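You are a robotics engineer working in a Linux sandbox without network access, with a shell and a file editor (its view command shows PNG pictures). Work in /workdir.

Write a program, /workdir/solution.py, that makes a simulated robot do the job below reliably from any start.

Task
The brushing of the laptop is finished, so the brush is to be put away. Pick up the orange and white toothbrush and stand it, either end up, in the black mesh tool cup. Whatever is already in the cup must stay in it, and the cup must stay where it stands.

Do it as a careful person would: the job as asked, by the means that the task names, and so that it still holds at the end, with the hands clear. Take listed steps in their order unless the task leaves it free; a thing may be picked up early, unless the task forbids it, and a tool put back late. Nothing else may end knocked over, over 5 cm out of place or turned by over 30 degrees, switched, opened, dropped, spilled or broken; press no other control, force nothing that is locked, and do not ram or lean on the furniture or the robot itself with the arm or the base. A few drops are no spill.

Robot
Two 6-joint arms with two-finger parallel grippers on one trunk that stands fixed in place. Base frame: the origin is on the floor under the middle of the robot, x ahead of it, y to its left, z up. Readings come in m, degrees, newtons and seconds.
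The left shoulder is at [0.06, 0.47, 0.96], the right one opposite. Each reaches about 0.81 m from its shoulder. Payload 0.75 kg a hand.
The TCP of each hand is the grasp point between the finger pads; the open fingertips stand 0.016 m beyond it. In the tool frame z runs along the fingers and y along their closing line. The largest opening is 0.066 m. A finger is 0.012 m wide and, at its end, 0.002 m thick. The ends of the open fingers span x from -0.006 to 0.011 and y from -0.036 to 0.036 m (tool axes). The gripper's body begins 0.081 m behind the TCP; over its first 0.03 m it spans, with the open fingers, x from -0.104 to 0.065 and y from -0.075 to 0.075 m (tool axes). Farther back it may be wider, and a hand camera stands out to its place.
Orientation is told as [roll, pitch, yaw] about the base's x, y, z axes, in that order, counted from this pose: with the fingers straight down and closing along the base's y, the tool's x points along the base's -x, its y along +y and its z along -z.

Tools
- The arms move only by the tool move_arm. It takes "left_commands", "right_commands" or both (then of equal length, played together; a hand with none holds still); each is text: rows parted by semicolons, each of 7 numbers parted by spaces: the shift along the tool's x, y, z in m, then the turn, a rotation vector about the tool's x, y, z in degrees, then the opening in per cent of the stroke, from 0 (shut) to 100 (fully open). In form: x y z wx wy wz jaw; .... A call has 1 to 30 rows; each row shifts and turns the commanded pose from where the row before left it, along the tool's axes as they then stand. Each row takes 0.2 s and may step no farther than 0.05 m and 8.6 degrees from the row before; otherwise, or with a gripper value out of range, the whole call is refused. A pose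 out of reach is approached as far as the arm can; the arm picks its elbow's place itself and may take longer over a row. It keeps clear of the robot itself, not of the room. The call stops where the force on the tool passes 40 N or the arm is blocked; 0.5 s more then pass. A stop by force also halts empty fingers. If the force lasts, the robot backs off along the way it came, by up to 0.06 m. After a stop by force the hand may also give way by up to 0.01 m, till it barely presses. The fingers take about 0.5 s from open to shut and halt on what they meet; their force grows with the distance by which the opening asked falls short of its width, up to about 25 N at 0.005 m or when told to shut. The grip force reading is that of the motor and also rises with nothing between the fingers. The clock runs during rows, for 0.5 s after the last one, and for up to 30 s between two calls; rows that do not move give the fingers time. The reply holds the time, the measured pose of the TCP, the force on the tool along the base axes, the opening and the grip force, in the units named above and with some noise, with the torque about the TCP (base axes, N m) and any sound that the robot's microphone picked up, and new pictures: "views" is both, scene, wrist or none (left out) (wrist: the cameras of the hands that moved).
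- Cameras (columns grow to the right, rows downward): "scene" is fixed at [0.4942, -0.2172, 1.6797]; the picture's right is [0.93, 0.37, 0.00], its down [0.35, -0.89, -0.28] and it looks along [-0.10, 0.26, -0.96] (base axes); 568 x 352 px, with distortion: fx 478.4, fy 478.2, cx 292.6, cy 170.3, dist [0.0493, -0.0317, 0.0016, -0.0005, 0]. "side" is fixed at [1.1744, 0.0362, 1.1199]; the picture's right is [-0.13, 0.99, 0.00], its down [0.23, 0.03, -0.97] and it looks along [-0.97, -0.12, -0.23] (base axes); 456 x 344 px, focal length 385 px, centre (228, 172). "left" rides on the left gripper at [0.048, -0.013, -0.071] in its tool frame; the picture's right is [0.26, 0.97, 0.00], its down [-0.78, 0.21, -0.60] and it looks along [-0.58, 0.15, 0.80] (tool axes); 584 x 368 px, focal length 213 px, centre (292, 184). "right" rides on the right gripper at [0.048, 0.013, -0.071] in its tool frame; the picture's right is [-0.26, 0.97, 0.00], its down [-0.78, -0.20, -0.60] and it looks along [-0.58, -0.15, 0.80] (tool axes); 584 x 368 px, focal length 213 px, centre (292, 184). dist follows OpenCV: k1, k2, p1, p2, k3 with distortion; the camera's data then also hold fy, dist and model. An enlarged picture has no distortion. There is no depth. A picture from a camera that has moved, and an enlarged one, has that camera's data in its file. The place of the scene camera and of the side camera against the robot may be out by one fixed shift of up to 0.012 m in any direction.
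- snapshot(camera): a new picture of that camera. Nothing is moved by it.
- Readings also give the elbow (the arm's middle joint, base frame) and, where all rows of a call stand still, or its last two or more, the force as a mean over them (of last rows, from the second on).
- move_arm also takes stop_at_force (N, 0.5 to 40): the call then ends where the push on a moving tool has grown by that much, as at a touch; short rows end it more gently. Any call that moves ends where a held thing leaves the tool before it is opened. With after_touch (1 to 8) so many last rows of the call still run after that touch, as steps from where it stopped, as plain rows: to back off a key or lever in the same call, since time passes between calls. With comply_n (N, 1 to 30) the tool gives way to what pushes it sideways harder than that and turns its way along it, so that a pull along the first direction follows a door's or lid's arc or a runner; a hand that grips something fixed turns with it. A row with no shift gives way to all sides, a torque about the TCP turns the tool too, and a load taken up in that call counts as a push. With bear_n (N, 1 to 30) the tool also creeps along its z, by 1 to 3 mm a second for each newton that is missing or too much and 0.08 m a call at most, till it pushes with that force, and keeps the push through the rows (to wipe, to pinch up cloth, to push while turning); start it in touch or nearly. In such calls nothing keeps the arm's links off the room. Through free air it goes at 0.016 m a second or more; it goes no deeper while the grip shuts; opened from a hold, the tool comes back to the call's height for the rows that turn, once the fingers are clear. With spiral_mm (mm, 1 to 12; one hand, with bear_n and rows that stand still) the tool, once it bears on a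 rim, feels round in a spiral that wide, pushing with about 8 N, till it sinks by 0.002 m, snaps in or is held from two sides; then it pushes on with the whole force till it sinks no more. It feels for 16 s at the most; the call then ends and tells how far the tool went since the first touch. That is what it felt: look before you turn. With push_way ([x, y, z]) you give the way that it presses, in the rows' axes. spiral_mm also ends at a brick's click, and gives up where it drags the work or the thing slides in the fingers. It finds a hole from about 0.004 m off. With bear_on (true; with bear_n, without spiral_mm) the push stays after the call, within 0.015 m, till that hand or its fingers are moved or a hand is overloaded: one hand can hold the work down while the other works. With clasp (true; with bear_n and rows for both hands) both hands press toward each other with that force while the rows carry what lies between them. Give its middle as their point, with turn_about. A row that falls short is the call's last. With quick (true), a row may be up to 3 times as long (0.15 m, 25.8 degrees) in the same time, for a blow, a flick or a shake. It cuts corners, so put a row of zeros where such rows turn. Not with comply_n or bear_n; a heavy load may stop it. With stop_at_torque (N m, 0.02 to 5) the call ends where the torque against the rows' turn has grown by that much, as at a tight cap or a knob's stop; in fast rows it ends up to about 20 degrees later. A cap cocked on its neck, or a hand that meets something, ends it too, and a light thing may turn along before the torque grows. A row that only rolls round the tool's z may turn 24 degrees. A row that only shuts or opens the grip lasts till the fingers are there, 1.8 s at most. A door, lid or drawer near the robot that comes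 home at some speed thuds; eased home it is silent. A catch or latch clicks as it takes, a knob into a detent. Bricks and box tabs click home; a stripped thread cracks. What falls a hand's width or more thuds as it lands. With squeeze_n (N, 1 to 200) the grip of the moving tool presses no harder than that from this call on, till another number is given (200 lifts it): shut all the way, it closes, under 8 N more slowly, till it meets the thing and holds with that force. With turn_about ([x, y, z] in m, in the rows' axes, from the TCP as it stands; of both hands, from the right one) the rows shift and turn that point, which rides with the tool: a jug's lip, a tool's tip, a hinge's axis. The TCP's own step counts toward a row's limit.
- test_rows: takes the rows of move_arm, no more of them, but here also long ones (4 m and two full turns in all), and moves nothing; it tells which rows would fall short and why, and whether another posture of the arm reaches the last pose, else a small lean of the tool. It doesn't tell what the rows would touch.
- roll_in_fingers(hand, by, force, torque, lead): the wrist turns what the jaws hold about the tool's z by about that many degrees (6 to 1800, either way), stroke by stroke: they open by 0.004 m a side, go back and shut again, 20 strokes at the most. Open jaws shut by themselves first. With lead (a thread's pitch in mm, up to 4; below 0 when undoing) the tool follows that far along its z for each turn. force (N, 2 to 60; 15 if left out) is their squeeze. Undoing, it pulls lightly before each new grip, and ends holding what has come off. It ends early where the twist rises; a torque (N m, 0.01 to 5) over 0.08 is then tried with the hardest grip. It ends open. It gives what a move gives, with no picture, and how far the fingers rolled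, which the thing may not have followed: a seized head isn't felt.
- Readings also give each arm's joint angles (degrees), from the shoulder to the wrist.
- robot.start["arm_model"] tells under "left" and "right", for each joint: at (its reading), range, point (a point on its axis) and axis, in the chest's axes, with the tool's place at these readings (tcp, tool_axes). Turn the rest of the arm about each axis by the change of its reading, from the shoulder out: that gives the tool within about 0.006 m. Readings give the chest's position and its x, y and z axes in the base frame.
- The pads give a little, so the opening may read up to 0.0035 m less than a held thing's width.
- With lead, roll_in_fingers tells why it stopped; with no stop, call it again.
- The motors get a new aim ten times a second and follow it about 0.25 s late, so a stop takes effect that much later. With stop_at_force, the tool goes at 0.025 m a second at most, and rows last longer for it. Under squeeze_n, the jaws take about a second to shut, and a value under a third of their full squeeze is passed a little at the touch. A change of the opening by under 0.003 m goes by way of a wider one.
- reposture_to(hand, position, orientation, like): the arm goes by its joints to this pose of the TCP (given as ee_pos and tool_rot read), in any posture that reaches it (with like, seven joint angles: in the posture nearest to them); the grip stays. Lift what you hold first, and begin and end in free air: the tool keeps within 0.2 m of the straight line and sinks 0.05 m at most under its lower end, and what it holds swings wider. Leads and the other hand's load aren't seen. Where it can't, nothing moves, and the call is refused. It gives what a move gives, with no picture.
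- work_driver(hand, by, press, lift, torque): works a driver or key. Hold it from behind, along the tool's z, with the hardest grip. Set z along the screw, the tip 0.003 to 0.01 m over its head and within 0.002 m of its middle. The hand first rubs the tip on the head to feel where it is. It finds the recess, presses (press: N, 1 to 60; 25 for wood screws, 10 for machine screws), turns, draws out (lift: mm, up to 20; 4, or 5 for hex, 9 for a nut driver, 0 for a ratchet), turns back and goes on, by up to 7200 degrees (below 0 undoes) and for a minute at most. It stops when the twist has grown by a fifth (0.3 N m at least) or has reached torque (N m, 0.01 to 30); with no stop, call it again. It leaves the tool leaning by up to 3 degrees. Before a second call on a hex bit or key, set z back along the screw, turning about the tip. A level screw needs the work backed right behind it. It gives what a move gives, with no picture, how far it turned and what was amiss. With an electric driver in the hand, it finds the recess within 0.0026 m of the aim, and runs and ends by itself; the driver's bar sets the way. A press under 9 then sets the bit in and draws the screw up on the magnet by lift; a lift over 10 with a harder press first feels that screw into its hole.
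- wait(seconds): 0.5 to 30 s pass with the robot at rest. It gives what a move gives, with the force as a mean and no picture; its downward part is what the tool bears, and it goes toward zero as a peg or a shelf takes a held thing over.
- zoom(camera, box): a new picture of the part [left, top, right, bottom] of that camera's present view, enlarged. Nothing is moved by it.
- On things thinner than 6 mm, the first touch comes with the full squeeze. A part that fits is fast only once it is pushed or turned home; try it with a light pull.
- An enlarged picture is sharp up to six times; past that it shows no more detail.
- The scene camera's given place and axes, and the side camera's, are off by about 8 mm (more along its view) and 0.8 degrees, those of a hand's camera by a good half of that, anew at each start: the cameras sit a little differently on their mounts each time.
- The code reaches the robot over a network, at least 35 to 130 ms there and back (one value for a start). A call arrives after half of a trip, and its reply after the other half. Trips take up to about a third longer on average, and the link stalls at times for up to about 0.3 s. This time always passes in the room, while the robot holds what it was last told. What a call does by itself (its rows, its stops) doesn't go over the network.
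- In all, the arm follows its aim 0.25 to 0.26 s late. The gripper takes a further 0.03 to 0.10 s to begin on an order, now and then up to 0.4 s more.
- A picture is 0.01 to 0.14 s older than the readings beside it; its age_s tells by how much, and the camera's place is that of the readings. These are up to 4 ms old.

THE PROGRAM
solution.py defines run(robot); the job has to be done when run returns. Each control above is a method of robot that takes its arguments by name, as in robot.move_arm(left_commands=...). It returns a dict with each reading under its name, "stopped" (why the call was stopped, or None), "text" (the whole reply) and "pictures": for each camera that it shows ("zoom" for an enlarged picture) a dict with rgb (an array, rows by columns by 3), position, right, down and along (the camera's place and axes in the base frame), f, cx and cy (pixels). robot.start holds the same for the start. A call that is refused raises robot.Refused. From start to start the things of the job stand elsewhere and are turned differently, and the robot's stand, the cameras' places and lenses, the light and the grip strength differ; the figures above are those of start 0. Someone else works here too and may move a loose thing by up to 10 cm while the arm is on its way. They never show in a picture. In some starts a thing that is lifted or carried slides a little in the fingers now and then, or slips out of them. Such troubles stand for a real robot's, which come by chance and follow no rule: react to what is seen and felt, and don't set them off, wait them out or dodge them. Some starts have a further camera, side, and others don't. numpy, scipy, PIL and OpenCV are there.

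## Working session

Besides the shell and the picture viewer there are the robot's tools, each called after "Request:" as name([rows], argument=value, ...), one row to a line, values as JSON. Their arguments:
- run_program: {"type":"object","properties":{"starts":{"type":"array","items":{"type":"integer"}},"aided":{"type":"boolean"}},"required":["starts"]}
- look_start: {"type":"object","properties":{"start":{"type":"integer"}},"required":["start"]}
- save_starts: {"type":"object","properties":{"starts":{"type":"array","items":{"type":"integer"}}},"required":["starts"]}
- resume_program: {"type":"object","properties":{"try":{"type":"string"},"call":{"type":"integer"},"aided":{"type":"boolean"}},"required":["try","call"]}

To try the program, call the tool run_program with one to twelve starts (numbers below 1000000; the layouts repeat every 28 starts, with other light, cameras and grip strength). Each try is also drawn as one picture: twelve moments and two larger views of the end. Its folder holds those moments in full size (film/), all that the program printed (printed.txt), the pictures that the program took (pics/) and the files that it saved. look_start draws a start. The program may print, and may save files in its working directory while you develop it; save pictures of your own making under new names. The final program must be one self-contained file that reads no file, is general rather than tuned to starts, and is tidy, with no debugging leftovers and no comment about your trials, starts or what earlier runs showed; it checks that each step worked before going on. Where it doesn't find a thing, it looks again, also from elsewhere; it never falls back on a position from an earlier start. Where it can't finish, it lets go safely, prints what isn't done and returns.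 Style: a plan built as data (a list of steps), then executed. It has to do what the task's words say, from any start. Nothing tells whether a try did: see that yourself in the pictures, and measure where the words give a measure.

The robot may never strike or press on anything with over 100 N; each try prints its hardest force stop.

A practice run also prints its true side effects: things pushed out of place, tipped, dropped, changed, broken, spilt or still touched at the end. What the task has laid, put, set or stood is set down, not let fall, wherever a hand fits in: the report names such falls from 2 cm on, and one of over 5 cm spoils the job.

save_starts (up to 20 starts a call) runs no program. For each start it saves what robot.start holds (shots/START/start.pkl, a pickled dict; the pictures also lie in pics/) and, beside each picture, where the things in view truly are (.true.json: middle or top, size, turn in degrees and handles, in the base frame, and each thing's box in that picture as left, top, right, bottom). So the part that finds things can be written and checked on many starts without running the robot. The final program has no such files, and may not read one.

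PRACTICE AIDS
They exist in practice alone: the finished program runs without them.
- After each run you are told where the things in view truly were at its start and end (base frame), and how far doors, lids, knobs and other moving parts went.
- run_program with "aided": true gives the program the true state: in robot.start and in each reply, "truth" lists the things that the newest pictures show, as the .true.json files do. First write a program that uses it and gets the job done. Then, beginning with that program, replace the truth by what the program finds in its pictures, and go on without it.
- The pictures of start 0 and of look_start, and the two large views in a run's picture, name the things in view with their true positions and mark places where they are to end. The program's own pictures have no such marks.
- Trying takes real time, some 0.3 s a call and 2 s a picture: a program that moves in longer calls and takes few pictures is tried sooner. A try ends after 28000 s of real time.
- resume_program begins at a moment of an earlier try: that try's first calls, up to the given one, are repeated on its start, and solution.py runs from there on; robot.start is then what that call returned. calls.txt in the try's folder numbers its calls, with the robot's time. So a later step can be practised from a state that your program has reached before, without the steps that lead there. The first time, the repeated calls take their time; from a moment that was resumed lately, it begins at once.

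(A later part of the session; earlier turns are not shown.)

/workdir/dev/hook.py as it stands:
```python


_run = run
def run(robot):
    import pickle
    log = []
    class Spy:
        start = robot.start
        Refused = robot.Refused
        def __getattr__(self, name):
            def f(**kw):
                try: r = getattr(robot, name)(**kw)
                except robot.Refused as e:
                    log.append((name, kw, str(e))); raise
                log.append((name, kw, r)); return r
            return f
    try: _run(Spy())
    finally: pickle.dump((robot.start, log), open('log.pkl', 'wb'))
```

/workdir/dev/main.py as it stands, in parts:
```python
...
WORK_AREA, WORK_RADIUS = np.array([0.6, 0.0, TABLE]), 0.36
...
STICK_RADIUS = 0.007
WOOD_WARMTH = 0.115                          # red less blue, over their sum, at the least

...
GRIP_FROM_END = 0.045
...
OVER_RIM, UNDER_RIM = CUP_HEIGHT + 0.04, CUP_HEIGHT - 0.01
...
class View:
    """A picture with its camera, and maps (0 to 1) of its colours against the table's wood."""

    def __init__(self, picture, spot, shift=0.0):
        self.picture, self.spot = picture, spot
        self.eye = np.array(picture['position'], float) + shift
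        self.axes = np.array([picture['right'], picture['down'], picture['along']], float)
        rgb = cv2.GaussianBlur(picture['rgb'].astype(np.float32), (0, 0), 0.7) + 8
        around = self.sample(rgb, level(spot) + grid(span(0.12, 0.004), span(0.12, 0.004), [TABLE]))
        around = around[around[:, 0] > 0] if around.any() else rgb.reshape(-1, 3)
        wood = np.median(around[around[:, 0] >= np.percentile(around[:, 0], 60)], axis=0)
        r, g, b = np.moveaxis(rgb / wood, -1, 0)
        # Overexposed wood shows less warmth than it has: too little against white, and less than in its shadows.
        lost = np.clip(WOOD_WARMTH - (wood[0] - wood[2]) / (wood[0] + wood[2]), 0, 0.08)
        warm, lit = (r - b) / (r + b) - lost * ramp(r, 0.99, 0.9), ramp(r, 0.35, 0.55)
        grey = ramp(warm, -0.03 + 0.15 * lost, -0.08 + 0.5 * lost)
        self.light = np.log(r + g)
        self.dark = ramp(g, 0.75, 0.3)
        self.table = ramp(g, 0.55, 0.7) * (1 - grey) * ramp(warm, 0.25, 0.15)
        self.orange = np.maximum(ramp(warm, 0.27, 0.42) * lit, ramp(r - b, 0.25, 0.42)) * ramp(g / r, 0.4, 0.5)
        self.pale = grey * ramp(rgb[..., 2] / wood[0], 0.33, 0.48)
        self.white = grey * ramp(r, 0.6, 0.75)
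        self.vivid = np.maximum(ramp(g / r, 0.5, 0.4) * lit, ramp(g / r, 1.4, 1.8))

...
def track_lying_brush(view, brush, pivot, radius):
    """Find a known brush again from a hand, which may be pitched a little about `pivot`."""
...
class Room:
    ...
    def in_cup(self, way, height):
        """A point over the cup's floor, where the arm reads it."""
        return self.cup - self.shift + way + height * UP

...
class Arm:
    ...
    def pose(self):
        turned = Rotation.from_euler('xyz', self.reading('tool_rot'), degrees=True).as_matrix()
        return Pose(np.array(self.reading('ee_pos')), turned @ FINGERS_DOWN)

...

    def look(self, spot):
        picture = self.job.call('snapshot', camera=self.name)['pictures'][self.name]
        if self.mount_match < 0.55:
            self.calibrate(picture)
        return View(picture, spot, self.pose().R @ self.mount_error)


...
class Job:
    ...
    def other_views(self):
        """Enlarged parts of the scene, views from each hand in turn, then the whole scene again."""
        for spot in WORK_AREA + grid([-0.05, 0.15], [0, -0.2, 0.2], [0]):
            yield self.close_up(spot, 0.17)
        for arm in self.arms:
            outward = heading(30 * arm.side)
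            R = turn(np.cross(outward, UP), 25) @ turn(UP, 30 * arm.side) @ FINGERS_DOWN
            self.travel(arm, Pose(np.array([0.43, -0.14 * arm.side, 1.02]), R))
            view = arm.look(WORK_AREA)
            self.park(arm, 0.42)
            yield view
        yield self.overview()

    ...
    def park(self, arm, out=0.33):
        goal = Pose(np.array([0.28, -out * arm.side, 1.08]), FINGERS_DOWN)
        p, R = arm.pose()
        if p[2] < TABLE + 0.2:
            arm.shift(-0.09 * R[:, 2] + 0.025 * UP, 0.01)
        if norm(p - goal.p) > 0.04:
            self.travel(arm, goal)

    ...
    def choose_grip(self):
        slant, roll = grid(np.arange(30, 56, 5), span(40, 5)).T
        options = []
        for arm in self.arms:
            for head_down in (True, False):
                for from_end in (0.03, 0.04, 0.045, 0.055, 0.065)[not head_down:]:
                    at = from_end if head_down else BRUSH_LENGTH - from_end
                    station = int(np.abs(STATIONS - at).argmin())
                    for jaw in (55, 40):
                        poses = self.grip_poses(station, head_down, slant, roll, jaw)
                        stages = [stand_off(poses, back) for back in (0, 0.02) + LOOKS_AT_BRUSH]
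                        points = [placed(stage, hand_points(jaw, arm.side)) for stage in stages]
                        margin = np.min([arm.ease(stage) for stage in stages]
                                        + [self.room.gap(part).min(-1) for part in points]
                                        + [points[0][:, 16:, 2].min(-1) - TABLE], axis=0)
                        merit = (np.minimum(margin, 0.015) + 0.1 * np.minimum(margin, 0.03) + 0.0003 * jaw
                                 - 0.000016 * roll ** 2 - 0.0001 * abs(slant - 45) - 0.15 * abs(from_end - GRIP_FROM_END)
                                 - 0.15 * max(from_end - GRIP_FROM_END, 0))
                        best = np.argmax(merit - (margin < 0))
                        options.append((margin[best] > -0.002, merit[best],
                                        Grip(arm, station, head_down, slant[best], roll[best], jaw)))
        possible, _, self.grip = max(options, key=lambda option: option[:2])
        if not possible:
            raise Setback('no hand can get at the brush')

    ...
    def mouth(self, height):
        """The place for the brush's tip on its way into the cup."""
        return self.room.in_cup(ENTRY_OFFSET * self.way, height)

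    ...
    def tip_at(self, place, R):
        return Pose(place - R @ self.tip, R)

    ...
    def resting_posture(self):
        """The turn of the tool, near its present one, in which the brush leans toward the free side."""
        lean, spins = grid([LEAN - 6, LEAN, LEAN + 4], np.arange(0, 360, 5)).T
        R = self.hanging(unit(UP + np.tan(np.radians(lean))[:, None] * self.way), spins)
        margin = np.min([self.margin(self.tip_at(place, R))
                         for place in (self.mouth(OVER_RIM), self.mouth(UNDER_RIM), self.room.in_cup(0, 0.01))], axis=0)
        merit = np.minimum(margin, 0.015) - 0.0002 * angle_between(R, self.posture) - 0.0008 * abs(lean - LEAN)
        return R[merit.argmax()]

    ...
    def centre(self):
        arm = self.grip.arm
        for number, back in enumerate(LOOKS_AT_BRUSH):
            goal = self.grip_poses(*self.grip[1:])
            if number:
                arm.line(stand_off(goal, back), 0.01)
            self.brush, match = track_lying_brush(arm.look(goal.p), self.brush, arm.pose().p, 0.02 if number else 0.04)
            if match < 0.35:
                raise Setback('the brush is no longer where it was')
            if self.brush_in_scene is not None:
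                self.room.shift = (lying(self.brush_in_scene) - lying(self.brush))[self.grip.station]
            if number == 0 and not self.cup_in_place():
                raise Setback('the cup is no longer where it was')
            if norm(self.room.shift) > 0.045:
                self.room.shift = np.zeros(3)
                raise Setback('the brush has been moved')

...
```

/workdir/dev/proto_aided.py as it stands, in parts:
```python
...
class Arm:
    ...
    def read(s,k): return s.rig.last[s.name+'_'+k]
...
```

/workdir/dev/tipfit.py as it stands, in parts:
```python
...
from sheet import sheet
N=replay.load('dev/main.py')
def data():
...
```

View /tmp/b.png

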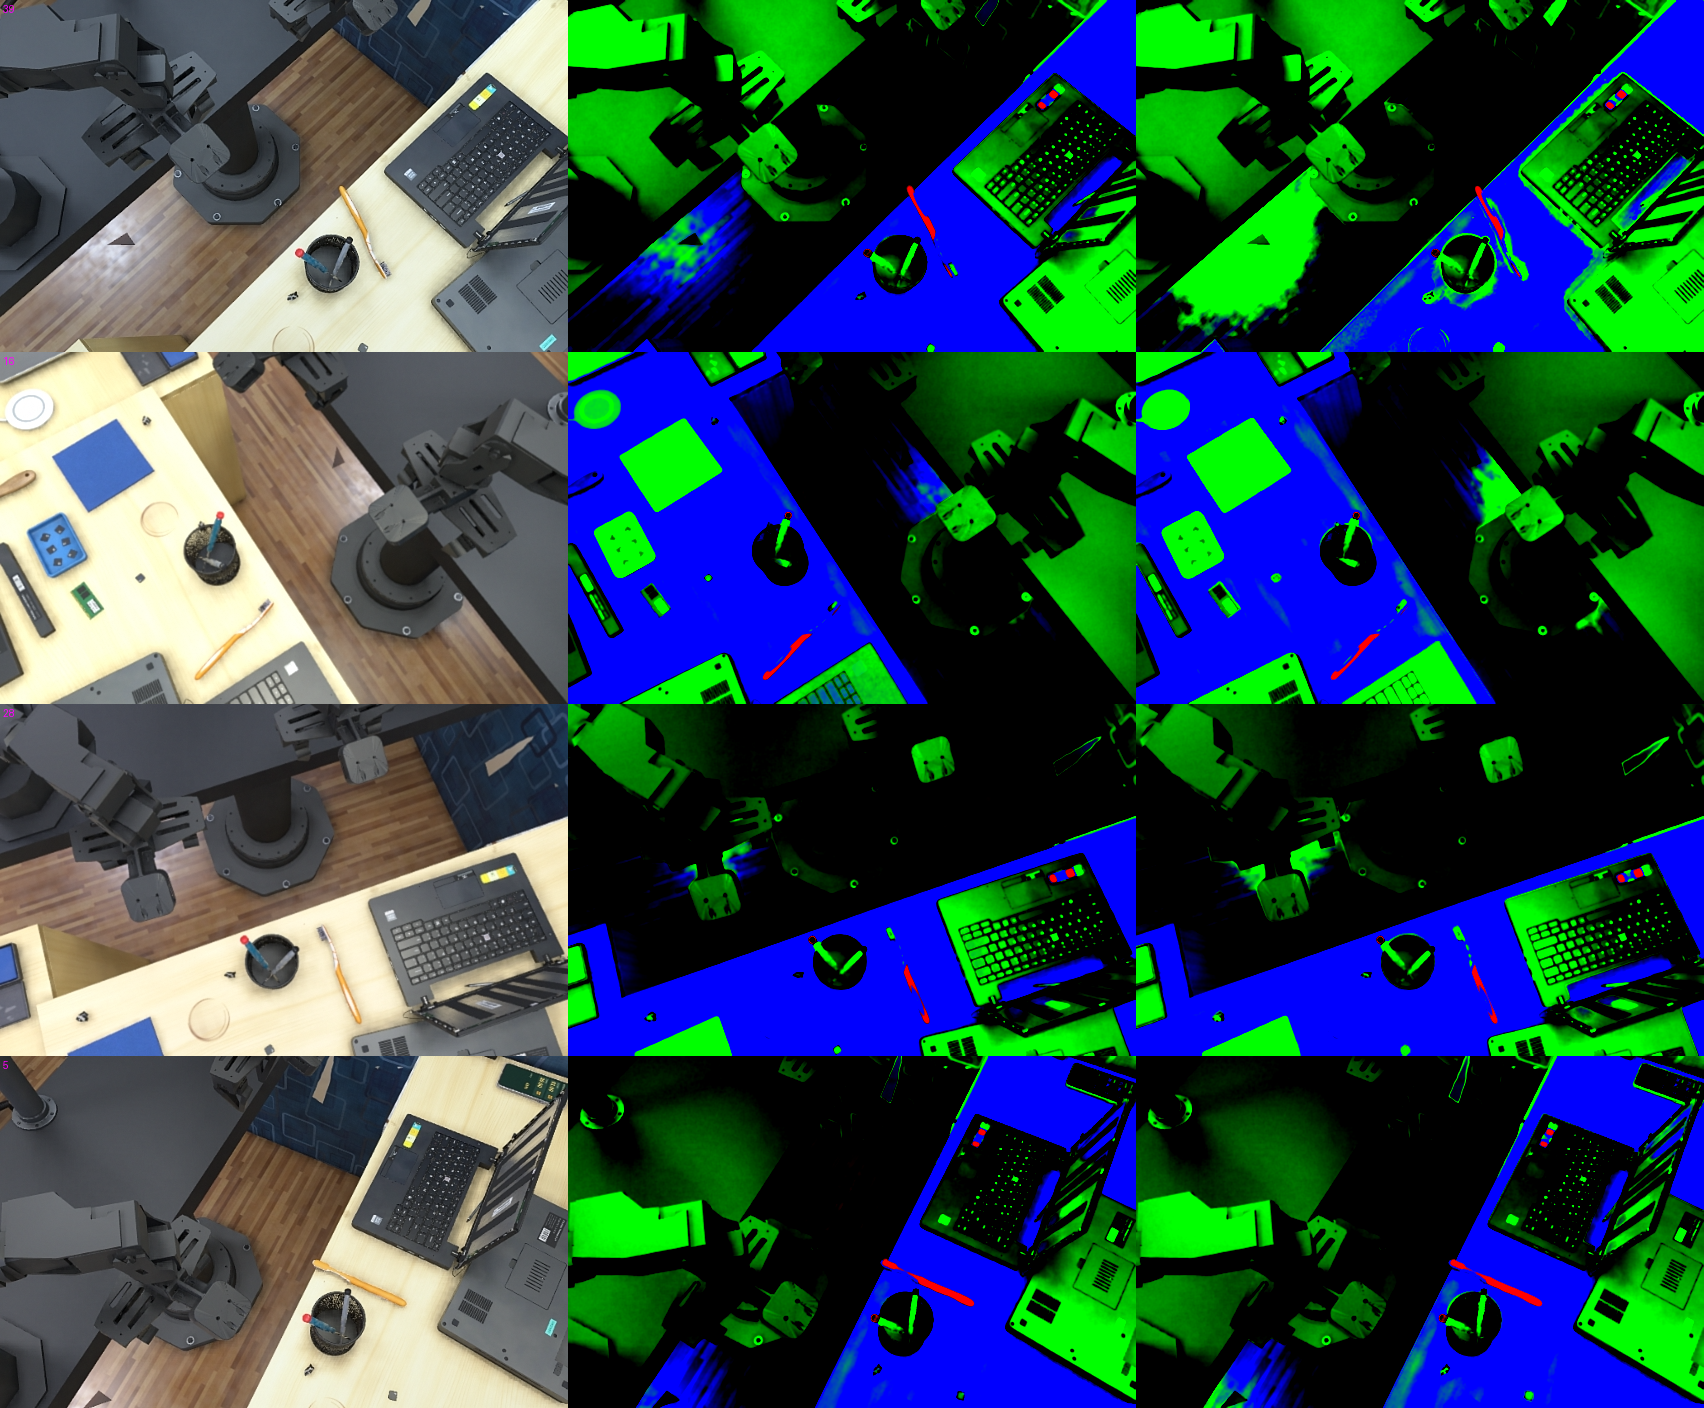

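```bash
cd /workdir; python3 - <<'E'
s=open('dev/main.py').read()
def rep(a,b):
    global s
    assert s.count(a)==1,(a,s.count(a))
    s=s.replace(a,b)
rep('''    """A picture with its camera, and maps (0 to 1) of its colours against the table's wood."""

    def __init__(self, picture, spot, shift=0.0):''','''    """A picture with its camera, and maps (0 to 1) of its colours against the table's wood.

    `overexposed` allows for wood so bright that it shows less warmth than its own shadows do.
    """

    def __init__(self, picture, spot, shift=0.0, overexposed=False):''')
rep("""        # Overexposed wood shows less warmth than it has: too little against white, and less than in its shadows.
        lost = np.clip(WOOD_WARMTH - (wood[0] - wood[2]) / (wood[0] + wood[2]), 0, 0.08)
""","""        lost = overexposed * np.clip(WOOD_WARMTH - (wood[0] - wood[2]) / (wood[0] + wood[2]), 0, 0.08)
""")
rep("# red less blue, over their sum, at the least","# the table's red less its blue, over their sum")
rep('''    def look(self, spot):
        picture =''','''    def look(self, spot):
        """A new picture of the hand's camera, read as well exposed and as overexposed."""
        picture =''')
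rep("return View(picture, spot, self.pose().R @ self.mount_error)","return [View(picture, spot, self.pose().R @ self.mount_error, overexposed) for overexposed in (False, True)]")
rep("""            view = arm.look(WORK_AREA)
            self.park(arm, 0.42)
            yield view
""","""            views = arm.look(WORK_AREA)
            self.park(arm, 0.42)
            yield from views
""")
rep("""            self.brush, match = track_lying_brush(arm.look(goal.p), self.brush, arm.pose().p, 0.02 if number else 0.04)
""","""            self.brush, match = max((track_lying_brush(view, self.brush, arm.pose().p, 0.02 if number else 0.04)
                                     for view in arm.look(goal.p)), key=lambda fit: fit[1])
""")
rep("""                        merit = (np.minimum(margin, 0.015) + 0.1 * np.minimum(margin, 0.03) + 0.0003 * jaw
                                 - 0.000016 * roll ** 2 - 0.0001 * abs(slant - 45) - 0.15 * abs(from_end - GRIP_FROM_END)
                                 - 0.15 * max(from_end - GRIP_FROM_END, 0))
""","""                        merit = (np.minimum(margin, 0.015) + 0.1 * np.minimum(margin, 0.03) + 0.0003 * jaw
                                 - 0.000016 * roll ** 2 - 0.0001 * abs(slant - 45)
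                                 - 0.15 * abs(from_end - GRIP_FROM_END) - 0.15 * max(from_end - GRIP_FROM_END, 0))
""")
rep("""        margin = np.min([self.margin(self.tip_at(place, R))
                         for place in (self.mouth(OVER_RIM), self.mouth(UNDER_RIM), self.room.in_cup(0, 0.01))], axis=0)
""","""        places = self.mouth(OVER_RIM), self.mouth(UNDER_RIM), self.room.in_cup(0, 0.01)
        margin = np.min([self.margin(self.tip_at(place, R)) for place in places], axis=0)
""")
open('dev/main.py','w').write(s)
E
awk 'length>120{print FILENAME": "FNR}' dev/main.py; python3 -m pyflakes dev/main.py 2>&1 | head; cat dev/main.py dev/hook.py > solution.py; cat dev/summ.py dev/moved.py
```

```text
python3.13: No module named pyflakes
"""one line per run from the truth in its log"""
import sys,pickle,numpy as np
for run in sys.argv[1:]:
    s,L=pickle.load(open(run+'/log.pkl','rb'))
    th=lambda r,n:next((t for t in r.get('truth',[]) if t['name']==n),None)
    c0=th(s,'mesh tool cup'); cs=[(i+1,th(r,'mesh tool cup')) for i,(n,k,r) in enumerate(L) if isinstance(r,dict) and th(r,'mesh tool cup')]
    ev=[];last=np.array(c0['centre'])
    for i,c in cs:
        d=np.linalg.norm(np.array(c['centre'])-last)
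        if d>0.0025 or c['tilt']>1: ev.append((i,round(d*1000),c['tilt'])); last=np.array(c['centre'])
    rel=None;prev=None;dist=[]
    for i,(n,k,r) in enumerate(L):
        if n!='move_arm' or not isinstance(r,dict): continue
        a='left' if 'left_commands' in k else 'right'; b=th(r,'orange toothbrush'); w=r[a+'_grip_width']
        if b and 0.0012<w<0.02: dist.append(round(1000*np.linalg.norm(np.array(b['centre'])-r[a+'_ee_pos'])))
        if prev and prev[0]<0.02 and w>0.02 and prev[1] and b: rel=(round(1000*(prev[1]['foot_top_z'][0]-0.77)),round(1000*(prev[1]['centre'][2]-b['centre'][2])))
        prev=(w,b)
    print('%-12s'%run[5:],'calls',len(L),'cup events',ev,'release(foot,drop)',rel,'in hand',dist and (dist[0],min(dist),max(dist)),'stops',sum(1 for n,k,r in L if isinstance(r,dict) and r.get('stopped')),open(run+'/printed.txt').read().count('Could'))
"""list jumps of the true brush/cup between calls, and the brush's place in the hand"""
import sys,pickle,numpy as np
for run in sys.argv[1:]:
    s,L=pickle.load(open(run+'/log.pkl','rb'))
    names=('orange toothbrush','mesh tool cup')
    last={t['name']:np.array(t['centre']) for t in s.get('truth',[]) if t['name'] in names}
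    out=[]; d=[]
    for i,(n,k,r) in enumerate(L):
        if not isinstance(r,dict): continue
        if 'left_grip_width' in r:
            a=min(('left','right'),key=lambda a:r[a+'_grip_width']); held=0.0012<r[a+'_grip_width']<0.02; p=np.array(r[a+'_ee_pos'])
        for t in r.get('truth',[]):
            if t['name'] not in names: continue
            c=np.array(t['centre']); br=t['name']==names[0]
            if br and held and n=='move_arm': d.append(round(1000*np.linalg.norm(c-p)))
            if t['name'] in last and np.linalg.norm(c-last[t['name']])>(0.012 if br else 0.003) and not (br and held):
                out.append((i+1,t['name'][-5:],((c-last[t['name']])*1000).round().tolist()))
            last[t['name']]=c
    print(run[5:],out,'centre-tcp',d[:3],d and (min(d),max(d)),d[-1:])
```

Request:
run_program(starts=[39,21,22,23,24,25,26,27], aided=true)

```text
start 39: the program ran to its end; ended at 78 s after 57 calls; force stops 0; side effects: none; picture: runs/013_start39/film.png
truly, at the start (base frame, m): orange toothbrush middle [0.527, -0.036, 0.777], turned -18.0 degrees; mesh tool cup middle [0.53, -0.13, 0.82], turned -90.0 degrees; teal precision screwdriver middle [0.524, -0.146, 0.84], turned -98.0 degrees; grey precision screwdriver middle [0.54, -0.123, 0.83], turned -143.0 degrees; right click key middle [0.491, 0.227, 0.787], slid to -0.0 (shut 0.0, open 0.001); right arrow key middle [0.547, 0.105, 0.787], slid to -0.0 (shut 0.0, open 0.001); down arrow key middle [0.548, 0.126, 0.787], slid to -0.0 (shut 0.0, open 0.001); left arrow key middle [0.548, 0.146, 0.787], slid to -0.0 (shut 0.0, open 0.001); page down key middle [0.559, 0.105, 0.787], slid to -0.0 (shut 0.0, open 0.001); up arrow key middle [0.56, 0.125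, 0.787], slid to -0.0 (shut 0.0, open 0.001); page up key middle [0.56, 0.146, 0.787], slid to -0.0 (shut 0.0, open 0.001); touchpad middle [0.518, 0.246, 0.787], slid to -0.0 (shut 0.0, open 0.001); right ctrl key middle [0.558, 0.165, 0.787], slid to -0.0 (shut 0.0, open 0.001); menu key middle [0.559, 0.183, 0.787], slid to -0.0 (shut 0.0, open 0.001); right shift key middle [0.575, 0.119, 0.787], slid to -0.0 (shut 0.0, open 0.001); wad of old tape middle [0.519, -0.211, 0.775]
truly, at the end (base frame, m): orange toothbrush middle [0.508, -0.112, 0.858], turned -29.0 degrees; mesh tool cup middle [0.53, -0.13, 0.82], turned -90.0 degrees; teal precision screwdriver middle [0.524, -0.146, 0.839], turned -97.0 degrees; right click key middle [0.491, 0.227, 0.787], slid to -0.0 (shut 0.0, open 0.001); touchpad middle [0.518, 0.246, 0.787], slid to -0.0 (shut 0.0, open 0.001); wad of old tape middle [0.5, -0.48, 0.775]; fn key middle [0.562, 0.329, 0.787], slid to -0.0 (shut 0.0, open 0.001); home key middle [0.562, 0.314, 0.787], slid to -0.0 (shut 0.0, open 0.001); left ctrl key middle [0.562, 0.348, 0.787], slid to -0.0 (shut 0.0, open 0.001); left alt key middle [0.561, 0.297, 0.787], slid to -0.0 (shut 0.0, open 0.001); wad of old tape middle [0.519, -0.211, 0.775]; grey precision screwdriver middle [0.542, -0.123, 0.831], turned -137.0 degrees; space key middle [0.56, 0.248, 0.787], slid to -0.0 (shut 0.0, open 0.001); letter z key middle [0.579, 0.319, 0.787], slid to -0.0 (shut 0.0, open 0.001); left shift key middle [0.58, 0.343, 0.787], slid to -0.0 (shut 0.0, open 0.001); letter x key middle [0.579, 0.3, 0.787], slid to -0.0 (shut 0.0, open 0.001)
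truly, parts that move: right click key slides from 0 (shut) to 1 (open) mm: -0 at the start, -0 to -0 on the way, -0 at the end; right arrow key slides from 0 (shut) to 1 (open) mm: -0 at the start, -0 to -0 on the way, -0 at the end; down arrow key slides from 0 (shut) to 1 (open) mm: -0 at the start, -0 to -0 on the way, -0 at the end; left arrow key slides from 0 (shut) to 1 (open) mm: -0 at the start, -0 to -0 on the way, -0 at the end; page down key slides from 0 (shut) to 1 (open) mm: -0 at the start, -0 to -0 on the way, -0 at the end; up arrow key slides from 0 (shut) to 1 (open) mm: -0 at the start, -0 to -0 on the way, -0 at the end; page up key slides from 0 (shut) to 1 (open) mm: -0 at the start, -0 to -0 on the way, -0 at the end; touchpad slides from 0 (shut) to 1 (open) mm: -0 at the start, -0 to -0 on the way, -0 at the end
The toothbrush stands in the cup.

start 21: the program ran to its end; ended at 81 s after 61 calls; force stops 0; side effects: none; picture: runs/013_start21/film.png
truly, at the start (base frame, m): orange toothbrush middle [0.571, -0.022, 0.777], turned -2.0 degrees; mesh tool cup middle [0.53, -0.13, 0.82], turned -90.0 degrees; teal precision screwdriver middle [0.524, -0.146, 0.84], turned -98.0 degrees; grey precision screwdriver middle [0.54, -0.123, 0.83], turned -143.0 degrees; wad of old tape middle [0.519, -0.211, 0.775]; right click key middle [0.49, 0.227, 0.787], slid to -0.0 (shut 0.0, open 0.001); right arrow key middle [0.547, 0.106, 0.787], slid to -0.0 (shut 0.0, open 0.001); down arrow key middle [0.548, 0.126, 0.787], slid to -0.0 (shut 0.0, open 0.001); wad of old tape middle [0.5, -0.48, 0.775]; left arrow key middle [0.548, 0.146, 0.787], slid to -0.0 (shut 0.0, open 0.001); page down key middle [0.559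, 0.105, 0.787], slid to -0.0 (shut 0.0, open 0.001); up arrow key middle [0.56, 0.125, 0.787], slid to -0.0 (shut 0.0, open 0.001); touchpad middle [0.518, 0.246, 0.787], slid to -0.0 (shut 0.0, open 0.001); page up key middle [0.56, 0.146, 0.787], slid to -0.0 (shut 0.0, open 0.001); right ctrl key middle [0.558, 0.165, 0.787], slid to -0.0 (shut 0.0, open 0.001); menu key middle [0.559, 0.183, 0.787], slid to -0.0 (shut 0.0, open 0.001)
truly, at the end (base frame, m): orange toothbrush middle [0.509, -0.119, 0.857], turned -21.0 degrees; mesh tool cup middle [0.53, -0.13, 0.82], turned -90.0 degrees; teal precision screwdriver middle [0.524, -0.145, 0.839], turned -98.0 degrees; right click key middle [0.49, 0.227, 0.787], slid to -0.0 (shut 0.0, open 0.001); touchpad middle [0.518, 0.246, 0.787], slid to -0.0 (shut 0.0, open 0.001); wad of old tape middle [0.5, -0.48, 0.775]; wad of old tape middle [0.519, -0.211, 0.775]; fn key middle [0.562, 0.329, 0.787], slid to -0.0 (shut 0.0, open 0.001); home key middle [0.562, 0.314, 0.787], slid to -0.0 (shut 0.0, open 0.001); left ctrl key middle [0.562, 0.348, 0.787], slid to -0.0 (shut 0.0, open 0.001); left alt key middle [0.561, 0.297, 0.787], slid to -0.0 (shut 0.0, open 0.001); grey precision screwdriver middle [0.542, -0.123, 0.831], turned -142.0 degrees; space key middle [0.56, 0.248, 0.787], slid to -0.0 (shut 0.0, open 0.001); letter z key middle [0.579, 0.319, 0.787], slid to -0.0 (shut 0.0, open 0.001); left shift key middle [0.58, 0.343, 0.787], slid to -0.0 (shut 0.0, open 0.001); letter x key middle [0.579, 0.3, 0.787], slid to -0.0 (shut 0.0, open 0.001)
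truly, parts that move: right click key slides from 0 (shut) to 1 (open) mm: -0 at the start, -0 to -0 on the way, -0 at the end; right arrow key slides from 0 (shut) to 1 (open) mm: -0 at the start, -0 to -0 on the way, -0 at the end; down arrow key slides from 0 (shut) to 1 (open) mm: -0 at the start, -0 to -0 on the way, -0 at the end; left arrow key slides from 0 (shut) to 1 (open) mm: -0 at the start, -0 to -0 on the way, -0 at the end; page down key slides from 0 (shut) to 1 (open) mm: -0 at the start, -0 to -0 on the way, -0 at the end; up arrow key slides from 0 (shut) to 1 (open) mm: -0 at the start, -0 to -0 on the way, -0 at the end; touchpad slides from 0 (shut) to 1 (open) mm: -0 at the start, -0 to -0 on the way, -0 at the end; page up key slides from 0 (shut) to 1 (open) mm: -0 at the start, -0 to -0 on the way, -0 at the end
The toothbrush stands in the cup.

start 22: the program ran to its end; ended at 85 s after 60 calls; force stops 0; side effects: none; picture: runs/013_start22/film.png
truly, at the start (base frame, m): orange toothbrush middle [0.598, -0.023, 0.777], turned 172.0 degrees; mesh tool cup middle [0.58, -0.13, 0.82], turned -90.0 degrees; teal precision screwdriver middle [0.574, -0.146, 0.84], turned -98.0 degrees; grey precision screwdriver middle [0.59, -0.123, 0.83], turned -143.0 degrees; wad of old tape middle [0.569, -0.211, 0.775]; right click key middle [0.541, 0.227, 0.787], slid to -0.0 (shut 0.0, open 0.001); wad of old tape middle [0.55, -0.48, 0.775]
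truly, at the end (base frame, m): orange toothbrush middle [0.559, -0.12, 0.855], turned 146.0 degrees; mesh tool cup middle [0.58, -0.13, 0.82], turned -90.0 degrees; row of bristles middle [0.523, -0.093, 0.934], turned to 0.0 degrees (shut -55.0, open 55.0); row of bristles middle [0.524, -0.094, 0.932], turned to 0.0 degrees (shut -55.0, open 55.0); row of bristles middle [0.525, -0.095, 0.929], turned to 0.0 degrees (shut -55.0, open 55.0); row of bristles middle [0.527, -0.096, 0.927], turned to 0.0 degrees (shut -55.0, open 55.0); row of bristles middle [0.528, -0.097, 0.924], turned to 0.0 degrees (shut -55.0, open 55.0); row of bristles middle [0.529, -0.098, 0.921], turned to 0.0 degrees (shut -55.0, open 55.0); row of bristles middle [0.53, -0.099, 0.919], turned to 0.0 degrees (shut -55.0, open 55.0); row of bristles middle [0.532, -0.099, 0.916], turned to 0.0 degrees (shut -55.0, open 55.0); teal precision screwdriver middle [0.575, -0.146, 0.839], turned -97.0 degrees; right click key middle [0.541, 0.227, 0.787], slid to -0.0 (shut 0.0, open 0.001); touchpad middle [0.568, 0.246, 0.787], slid to -0.0 (shut 0.0, open 0.001); wad of old tape middle [0.55, -0.48, 0.775]; wad of old tape middle [0.569, -0.211, 0.775]; grey precision screwdriver middle [0.592, -0.123, 0.831], turned -141.0 degrees
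truly, parts that move: right click key slides from 0 (shut) to 1 (open) mm: -0 at the start, -0 to -0 on the way, -0 at the end; touchpad slides from 0 (shut) to 1 (open) mm: -0 at the start, -0 to -0 on the way, -0 at the end; home key slides from 0 (shut) to 1 (open) mm: -0 at the start, -0 to -0 on the way, -0 at the end; fn key slides from 0 (shut) to 1 (open) mm: -0 at the start, -0 to -0 on the way, -0 at the end; left alt key slides from 0 (shut) to 1 (open) mm: -0 at the start, -0 to -0 on the way, -0 at the end; left ctrl key slides from 0 (shut) to 1 (open) mm: -0 at the start, -0 to -0 on the way, -0 at the end; row of bristles turns from -55 (shut) to 55 (open) degrees: -0 at the start, -0 to -0 on the way, -0 at the end; row of bristles turns from -55 (shut) to 55 (open) degrees: -0 at the start, -0 to -0 on the way, -0 at the end
The toothbrush stands in the cup.

start 23: the program ran to its end; ended at 76 s after 54 calls; force stops 0; side effects: none; picture: runs/013_start23/film.png
truly, at the start (base frame, m): orange toothbrush middle [0.593, -0.026, 0.777], turned 0.0 degrees; mesh tool cup middle [0.58, -0.13, 0.82], turned -90.0 degrees; teal precision screwdriver middle [0.574, -0.146, 0.84], turned -98.0 degrees; grey precision screwdriver middle [0.59, -0.123, 0.83], turned -143.0 degrees; wad of old tape middle [0.569, -0.211, 0.775]; wad of old tape middle [0.55, -0.48, 0.775]; right click key middle [0.54, 0.227, 0.787], slid to -0.0 (shut 0.0, open 0.001); right arrow key middle [0.597, 0.106, 0.787], slid to -0.0 (shut 0.0, open 0.001); down arrow key middle [0.598, 0.126, 0.787], slid to -0.0 (shut 0.0, open 0.001); left arrow key middle [0.598, 0.146, 0.787], slid to -0.0 (shut 0.0, open 0.001); page down key middle [0.609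, 0.105, 0.787], slid to -0.0 (shut 0.0, open 0.001); up arrow key middle [0.61, 0.125, 0.787], slid to -0.0 (shut 0.0, open 0.001); touchpad middle [0.568, 0.246, 0.787], slid to -0.0 (shut 0.0, open 0.001); page up key middle [0.61, 0.146, 0.787], slid to -0.0 (shut 0.0, open 0.001); right ctrl key middle [0.608, 0.165, 0.787], slid to -0.0 (shut 0.0, open 0.001)
truly, at the end (base frame, m): orange toothbrush middle [0.553, -0.122, 0.857], turned -12.0 degrees; mesh tool cup middle [0.58, -0.13, 0.82], turned -90.0 degrees; teal precision screwdriver middle [0.574, -0.146, 0.839], turned -97.0 degrees; right click key middle [0.54, 0.227, 0.787], slid to -0.0 (shut 0.0, open 0.001); touchpad middle [0.568, 0.246, 0.787], slid to -0.0 (shut 0.0, open 0.001); wad of old tape middle [0.55, -0.48, 0.775]; wad of old tape middle [0.569, -0.211, 0.775]; fn key middle [0.612, 0.329, 0.787], slid to -0.0 (shut 0.0, open 0.001); left ctrl key middle [0.612, 0.348, 0.787], slid to -0.0 (shut 0.0, open 0.001); home key middle [0.612, 0.314, 0.787], slid to -0.0 (shut 0.0, open 0.001); grey precision screwdriver middle [0.591, -0.122, 0.831], turned -139.0 degrees; left alt key middle [0.611, 0.297, 0.787], slid to -0.0 (shut 0.0, open 0.001)
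truly, parts that move: right click key slides from 0 (shut) to 1 (open) mm: -0 at the start, -0 to -0 on the way, -0 at the end; right arrow key slides from 0 (shut) to 1 (open) mm: -0 at the start, -0 to -0 on the way, -0 at the end; down arrow key slides from 0 (shut) to 1 (open) mm: -0 at the start, -0 to -0 on the way, -0 at the end; left arrow key slides from 0 (shut) to 1 (open) mm: -0 at the start, -0 to -0 on the way, -0 at the end; page down key slides from 0 (shut) to 1 (open) mm: -0 at the start, -0 to -0 on the way, -0 at the end; up arrow key slides from 0 (shut) to 1 (open) mm: -0 at the start, -0 to -0 on the way, -0 at the end; touchpad slides from 0 (shut) to 1 (open) mm: -0 at the start, -0 to -0 on the way, -0 at the end; page up key slides from 0 (shut) to 1 (open) mm: -0 at the start, -0 to -0 on the way, -0 at the end
The toothbrush stands in the cup.

start 24: the program ran to its end; ended at 76 s after 57 calls; force stops 0; side effects: none; picture: runs/013_start24/film.png
truly, at the start (base frame, m): orange toothbrush middle [0.589, -0.006, 0.777], turned 166.0 degrees; mesh tool cup middle [0.53, -0.13, 0.82], turned -90.0 degrees; teal precision screwdriver middle [0.524, -0.146, 0.84], turned -98.0 degrees; grey precision screwdriver middle [0.54, -0.123, 0.83], turned -143.0 degrees; right click key middle [0.491, 0.227, 0.787], slid to -0.0 (shut 0.0, open 0.001); right arrow key middle [0.547, 0.105, 0.787], slid to -0.0 (shut 0.0, open 0.001); down arrow key middle [0.548, 0.126, 0.787], slid to -0.0 (shut 0.0, open 0.001); left arrow key middle [0.548, 0.146, 0.787], slid to -0.0 (shut 0.0, open 0.001); page down key middle [0.559, 0.105, 0.787], slid to -0.0 (shut 0.0, open 0.001); up arrow key middle [0.56, 0.125,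 0.787], slid to -0.0 (shut 0.0, open 0.001); touchpad middle [0.518, 0.246, 0.787], slid to -0.0 (shut 0.0, open 0.001); page up key middle [0.56, 0.146, 0.787], slid to -0.0 (shut 0.0, open 0.001); wad of old tape middle [0.519, -0.211, 0.775]; right ctrl key middle [0.558, 0.165, 0.787], slid to -0.0 (shut 0.0, open 0.001); menu key middle [0.559, 0.183, 0.787], slid to -0.0 (shut 0.0, open 0.001); right shift key middle [0.575, 0.119, 0.787], slid to -0.0 (shut 0.0, open 0.001)
truly, at the end (base frame, m): orange toothbrush middle [0.512, -0.119, 0.853], turned 131.0 degrees; mesh tool cup middle [0.53, -0.13, 0.82], turned -90.0 degrees; row of bristles middle [0.479, -0.079, 0.928], turned to 0.0 degrees (shut -55.0, open 55.0); row of bristles middle [0.48, -0.08, 0.925], turned to 0.0 degrees (shut -55.0, open 55.0); row of bristles middle [0.482, -0.081, 0.923], turned to 0.0 degrees (shut -55.0, open 55.0); row of bristles middle [0.483, -0.082, 0.92], turned to 0.0 degrees (shut -55.0, open 55.0); row of bristles middle [0.484, -0.084, 0.918], turned to 0.0 degrees (shut -55.0, open 55.0); row of bristles middle [0.485, -0.085, 0.915], turned to 0.0 degrees (shut -55.0, open 55.0); row of bristles middle [0.486, -0.086, 0.913], turned to 0.0 degrees (shut -55.0, open 55.0); teal precision screwdriver middle [0.524, -0.146, 0.839], turned -98.0 degrees; row of bristles middle [0.487, -0.088, 0.91], turned to 0.0 degrees (shut -55.0, open 55.0); right click key middle [0.491, 0.227, 0.787], slid to -0.0 (shut 0.0, open 0.001); touchpad middle [0.518, 0.246, 0.787], slid to -0.0 (shut 0.0, open 0.001); wad of old tape middle [0.519, -0.211, 0.775]; wad of old tape middle [0.5, -0.48, 0.775]; grey precision screwdriver middle [0.541, -0.123, 0.831], turned -141.0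 degrees
truly, parts that move: right click key slides from 0 (shut) to 1 (open) mm: -0 at the start, -0 to -0 on the way, -0 at the end; right arrow key slides from 0 (shut) to 1 (open) mm: -0 at the start, -0 to -0 on the way, -0 at the end; down arrow key slides from 0 (shut) to 1 (open) mm: -0 at the start, -0 to -0 on the way, -0 at the end; left arrow key slides from 0 (shut) to 1 (open) mm: -0 at the start, -0 to -0 on the way, -0 at the end; page down key slides from 0 (shut) to 1 (open) mm: -0 at the start, -0 to -0 on the way, -0 at the end; up arrow key slides from 0 (shut) to 1 (open) mm: -0 at the start, -0 to -0 on the way, -0 at the end; touchpad slides from 0 (shut) to 1 (open) mm: -0 at the start, -0 to -0 on the way, -0 at the end; page up key slides from 0 (shut) to 1 (open) mm: -0 at the start, -0 to -0 on the way, -0 at the end
The toothbrush stands in the cup.

start 25: the program ran to its end; ended at 64 s after 52 calls; force stops 0; side effects: none; picture: runs/013_start25/film.png
truly, at the start (base frame, m): orange toothbrush middle [0.571, -0.025, 0.777], turned 8.0 degrees; mesh tool cup middle [0.53, -0.13, 0.82], turned -90.0 degrees; teal precision screwdriver middle [0.524, -0.146, 0.84], turned -98.0 degrees; grey precision screwdriver middle [0.54, -0.123, 0.83], turned -143.0 degrees; right click key middle [0.49, 0.227, 0.787], slid to -0.0 (shut 0.0, open 0.001); wad of old tape middle [0.519, -0.211, 0.775]; right arrow key middle [0.547, 0.106, 0.787], slid to -0.0 (shut 0.0, open 0.001); down arrow key middle [0.548, 0.126, 0.787], slid to -0.0 (shut 0.0, open 0.001); left arrow key middle [0.548, 0.146, 0.787], slid to -0.0 (shut 0.0, open 0.001); page down key middle [0.559, 0.105, 0.787], slid to -0.0 (shut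 0.0, open 0.001); up arrow key middle [0.56, 0.125, 0.787], slid to -0.0 (shut 0.0, open 0.001); touchpad middle [0.518, 0.246, 0.787], slid to -0.0 (shut 0.0, open 0.001); page up key middle [0.56, 0.146, 0.787], slid to -0.0 (shut 0.0, open 0.001); right ctrl key middle [0.558, 0.165, 0.787], slid to -0.0 (shut 0.0, open 0.001); menu key middle [0.559, 0.183, 0.787], slid to -0.0 (shut 0.0, open 0.001); right shift key middle [0.575, 0.119, 0.787], slid to -0.0 (shut 0.0, open 0.001)
truly, at the end (base frame, m): orange toothbrush middle [0.508, -0.115, 0.856], turned -36.0 degrees; mesh tool cup middle [0.53, -0.13, 0.82], turned -90.0 degrees; teal precision screwdriver middle [0.524, -0.145, 0.839], turned -96.0 degrees; right click key middle [0.49, 0.227, 0.787], slid to -0.0 (shut 0.0, open 0.001); touchpad middle [0.518, 0.246, 0.787], slid to -0.0 (shut 0.0, open 0.001); wad of old tape middle [0.5, -0.48, 0.775]; wad of old tape middle [0.519, -0.211, 0.775]; grey precision screwdriver middle [0.542, -0.122, 0.831], turned -141.0 degrees; space key middle [0.56, 0.248, 0.787], slid to -0.0 (shut 0.0, open 0.001); left shift key middle [0.58, 0.343, 0.787], slid to -0.0 (shut 0.0, open 0.001); right alt key middle [0.559, 0.199, 0.787], slid to -0.0 (shut 0.0, open 0.001); row of bristles middle [0.54, -0.137, 0.801], turned to 0.5 degrees (shut -55.0, open 55.0); row of bristles middle [0.542, -0.138, 0.799], turned to -0.0 degrees (shut -55.0, open 55.0); letter n key middle [0.577, 0.226, 0.787], slid to -0.0 (shut 0.0, open 0.001); menu key middle [0.559, 0.183, 0.787], slid to -0.0 (shut 0.0, open 0.001); open laptop middle [0.58, 0.227, 0.779], turned -91.0 degrees
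truly, parts that move: right click key slides from 0 (shut) to 1 (open) mm: -0 at the start, -0 to -0 on the way, -0 at the end; right arrow key slides from 0 (shut) to 1 (open) mm: -0 at the start, -0 to -0 on the way, -0 at the end; down arrow key slides from 0 (shut) to 1 (open) mm: -0 at the start, -0 to -0 on the way, -0 at the end; left arrow key slides from 0 (shut) to 1 (open) mm: -0 at the start, -0 to -0 on the way, -0 at the end; page down key slides from 0 (shut) to 1 (open) mm: -0 at the start, -0 to -0 on the way, -0 at the end; up arrow key slides from 0 (shut) to 1 (open) mm: -0 at the start, -0 to -0 on the way, -0 at the end; touchpad slides from 0 (shut) to 1 (open) mm: -0 at the start, -0 to -0 on the way, -0 at the end; page up key slides from 0 (shut) to 1 (open) mm: -0 at the start, -0 to -0 on the way, -0 at the end
The toothbrush stands in the cup.

start 26: the program ran to its end; ended at 80 s after 57 calls; force stops 0; side effects: none; picture: runs/013_start26/film.png
truly, at the start (base frame, m): orange toothbrush middle [0.544, -0.017, 0.777], turned 20.0 degrees; mesh tool cup middle [0.53, -0.13, 0.82], turned -90.0 degrees; teal precision screwdriver middle [0.524, -0.146, 0.84], turned -98.0 degrees; grey precision screwdriver middle [0.54, -0.123, 0.83], turned -143.0 degrees; right click key middle [0.491, 0.227, 0.787], slid to -0.0 (shut 0.0, open 0.001); right arrow key middle [0.547, 0.105, 0.787], slid to -0.0 (shut 0.0, open 0.001); down arrow key middle [0.548, 0.126, 0.787], slid to -0.0 (shut 0.0, open 0.001); wad of old tape middle [0.519, -0.211, 0.775]; left arrow key middle [0.548, 0.146, 0.787], slid to -0.0 (shut 0.0, open 0.001); page down key middle [0.559, 0.105, 0.787], slid to -0.0 (shut 0.0, open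 0.001); up arrow key middle [0.56, 0.125, 0.787], slid to -0.0 (shut 0.0, open 0.001); page up key middle [0.56, 0.146, 0.787], slid to -0.0 (shut 0.0, open 0.001); right ctrl key middle [0.558, 0.165, 0.787], slid to -0.0 (shut 0.0, open 0.001); touchpad middle [0.518, 0.246, 0.787], slid to -0.0 (shut 0.0, open 0.001); right shift key middle [0.575, 0.119, 0.787], slid to -0.0 (shut 0.0, open 0.001); menu key middle [0.559, 0.183, 0.787], slid to -0.0 (shut 0.0, open 0.001)
truly, at the end (base frame, m): orange toothbrush middle [0.508, -0.122, 0.856], turned -17.0 degrees; mesh tool cup middle [0.53, -0.13, 0.82], turned -90.0 degrees; teal precision screwdriver middle [0.524, -0.146, 0.84], turned -98.0 degrees; right click key middle [0.491, 0.227, 0.787], slid to -0.0 (shut 0.0, open 0.001); touchpad middle [0.518, 0.246, 0.787], slid to -0.0 (shut 0.0, open 0.001); fn key middle [0.562, 0.329, 0.787], slid to -0.0 (shut 0.0, open 0.001); home key middle [0.562, 0.314, 0.787], slid to -0.0 (shut 0.0, open 0.001); left ctrl key middle [0.562, 0.348, 0.787], slid to -0.0 (shut 0.0, open 0.001); left alt key middle [0.561, 0.297, 0.787], slid to -0.0 (shut 0.0, open 0.001); wad of old tape middle [0.519, -0.211, 0.775]; wad of old tape middle [0.5, -0.48, 0.775]; grey precision screwdriver middle [0.541, -0.123, 0.83], turned -142.0 degrees; space key middle [0.56, 0.248, 0.787], slid to -0.0 (shut 0.0, open 0.001); letter z key middle [0.579, 0.319, 0.787], slid to -0.0 (shut 0.0, open 0.001); left shift key middle [0.58, 0.343, 0.787], slid to -0.0 (shut 0.0, open 0.001); letter x key middle [0.579, 0.3, 0.787], slid to -0.0 (shut 0.0, open 0.001)
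truly, parts that move: right click key slides from 0 (shut) to 1 (open) mm: -0 at the start, -0 to -0 on the way, -0 at the end; right arrow key slides from 0 (shut) to 1 (open) mm: -0 at the start, -0 to -0 on the way, -0 at the end; down arrow key slides from 0 (shut) to 1 (open) mm: -0 at the start, -0 to -0 on the way, -0 at the end; left arrow key slides from 0 (shut) to 1 (open) mm: -0 at the start, -0 to -0 on the way, -0 at the end; page down key slides from 0 (shut) to 1 (open) mm: -0 at the start, -0 to -0 on the way, -0 at the end; up arrow key slides from 0 (shut) to 1 (open) mm: -0 at the start, -0 to -0 on the way, -0 at the end; page up key slides from 0 (shut) to 1 (open) mm: -0 at the start, -0 to -0 on the way, -0 at the end; right ctrl key slides from 0 (shut) to 1 (open) mm: -0 at the start, -0 to -0 on the way, -0 at the end
The toothbrush stands in the cup.

start 27: the program ran to its end; ended at 80 s after 57 calls; force stops 0; side effects: none; picture: runs/013_start27/film.png
truly, at the start (base frame, m): orange toothbrush middle [0.589, 0.04, 0.779], turned 177.0 degrees; mesh tool cup middle [0.58, -0.13, 0.82], turned -90.0 degrees; teal precision screwdriver middle [0.574, -0.146, 0.84], turned -98.0 degrees; grey precision screwdriver middle [0.59, -0.123, 0.83], turned -143.0 degrees; right click key middle [0.54, 0.227, 0.787], slid to -0.0 (shut 0.0, open 0.001); touchpad middle [0.568, 0.246, 0.787], slid to -0.0 (shut 0.0, open 0.001); wad of old tape middle [0.569, -0.211, 0.775]; down arrow key middle [0.598, 0.126, 0.787], slid to -0.0 (shut 0.0, open 0.001); left arrow key middle [0.598, 0.146, 0.787], slid to -0.0 (shut 0.0, open 0.001); right arrow key middle [0.597, 0.106, 0.787], slid to -0.0 (shut 0.0, open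 0.001); right ctrl key middle [0.608, 0.165, 0.787], slid to -0.0 (shut 0.0, open 0.001); up arrow key middle [0.61, 0.125, 0.787], slid to -0.0 (shut 0.0, open 0.001); page up key middle [0.61, 0.146, 0.787], slid to -0.0 (shut 0.0, open 0.001); page down key middle [0.609, 0.105, 0.787], slid to -0.0 (shut 0.0, open 0.001); menu key middle [0.609, 0.183, 0.787], slid to -0.0 (shut 0.0, open 0.001); right alt key middle [0.609, 0.199, 0.787], slid to -0.0 (shut 0.0, open 0.001)
truly, at the end (base frame, m): orange toothbrush middle [0.556, -0.124, 0.855], turned 158.0 degrees; mesh tool cup middle [0.58, -0.13, 0.82], turned -90.0 degrees; row of bristles middle [0.516, -0.108, 0.935], turned to 0.0 degrees (shut -55.0, open 55.0); row of bristles middle [0.518, -0.108, 0.933], turned to 0.0 degrees (shut -55.0, open 55.0); row of bristles middle [0.519, -0.109, 0.93], turned to 0.0 degrees (shut -55.0, open 55.0); row of bristles middle [0.52, -0.109, 0.928], turned to 0.0 degrees (shut -55.0, open 55.0); row of bristles middle [0.522, -0.11, 0.925], turned to 0.0 degrees (shut -55.0, open 55.0); row of bristles middle [0.523, -0.11, 0.922], turned to 0.0 degrees (shut -55.0, open 55.0); row of bristles middle [0.525, -0.111, 0.92], turned to 0.0 degrees (shut -55.0, open 55.0); row of bristles middle [0.526, -0.111, 0.917], turned to 0.0 degrees (shut -55.0, open 55.0); row of bristles middle [0.527, -0.112, 0.915], turned to 0.0 degrees (shut -55.0, open 55.0); teal precision screwdriver middle [0.574, -0.146, 0.839], turned -98.0 degrees; right click key middle [0.54, 0.227, 0.787], slid to -0.0 (shut 0.0, open 0.001); touchpad middle [0.568, 0.246, 0.787], slid to -0.0 (shut 0.0, open 0.001); wad of old tape middle [0.55, -0.48, 0.775]; wad of old tape middle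 [0.569, -0.211, 0.775]
truly, parts that move: right click key slides from 0 (shut) to 1 (open) mm: -0 at the start, -0 to -0 on the way, -0 at the end; touchpad slides from 0 (shut) to 1 (open) mm: -0 at the start, -0 to -0 on the way, -0 at the end; down arrow key slides from 0 (shut) to 1 (open) mm: -0 at the start, -0 to -0 on the way, -0 at the end; left arrow key slides from 0 (shut) to 1 (open) mm: -0 at the start, -0 to -0 on the way, -0 at the end; right arrow key slides from 0 (shut) to 1 (open) mm: -0 at the start, -0 to -0 on the way, -0 at the end; right ctrl key slides from 0 (shut) to 1 (open) mm: -0 at the start, -0 to -0 on the way, -0 at the end; up arrow key slides from 0 (shut) to 1 (open) mm: -0 at the start, -0 to -0 on the way, -0 at the end; page up key slides from 0 (shut) to 1 (open) mm: -0 at the start, -0 to -0 on the way, -0 at the end
The toothbrush stands in the cup.
```

```bash
cd /workdir; python3 dev/summ.py runs/013_*; python3 dev/moved.py runs/013_*
```

```text
013_start21  calls 61 cup events [] release(foot,drop) (1, 7) in hand (52, 52, 54) stops 0 0
013_start22  calls 60 cup events [] release(foot,drop) (1, 10) in hand (55, 55, 57) stops 0 0
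013_start23  calls 54 cup events [] release(foot,drop) (2, 11) in hand (53, 53, 57) stops 0 0
013_start24  calls 57 cup events [] release(foot,drop) (2, 13) in hand (57, 56, 58) stops 0 0
013_start25  calls 52 cup events [] release(foot,drop) (2, 12) in hand (86, 84, 91) stops 0 0
013_start26  calls 57 cup events [] release(foot,drop) (3, 12) in hand (45, 45, 53) stops 0 0
013_start27  calls 57 cup events [] release(foot,drop) (1, 10) in hand (64, 56, 67) stops 0 0
013_start39  calls 57 cup events [] release(foot,drop) (2, 9) in hand (58, 57, 59) stops 0 0
013_start21 [] centre-tcp [52, 53, 54] (52, 54) [54]
013_start22 [] centre-tcp [55, 55, 56] (55, 57) [56]
013_start23 [(49, 'brush', [-6.0, -2.0, -11.0])] centre-tcp [53, 53, 54] (53, 57) [57]
013_start24 [(52, 'brush', [-2.0, 3.0, -13.0])] centre-tcp [57, 56, 58] (56, 58) [57]
013_start25 [(48, 'brush', [-8.0, 9.0, -12.0])] centre-tcp [86, 84, 90] (84, 91) [89]
013_start26 [(53, 'brush', [-4.0, -1.0, -12.0])] centre-tcp [45, 45, 45] (45, 53) [53]
013_start27 [] centre-tcp [64, 63, 58] (56, 67) [67]
013_start39 [(52, 'brush', [-4.0, 7.0, -9.0])] centre-tcp [58, 57, 58] (57, 59) [58]
```

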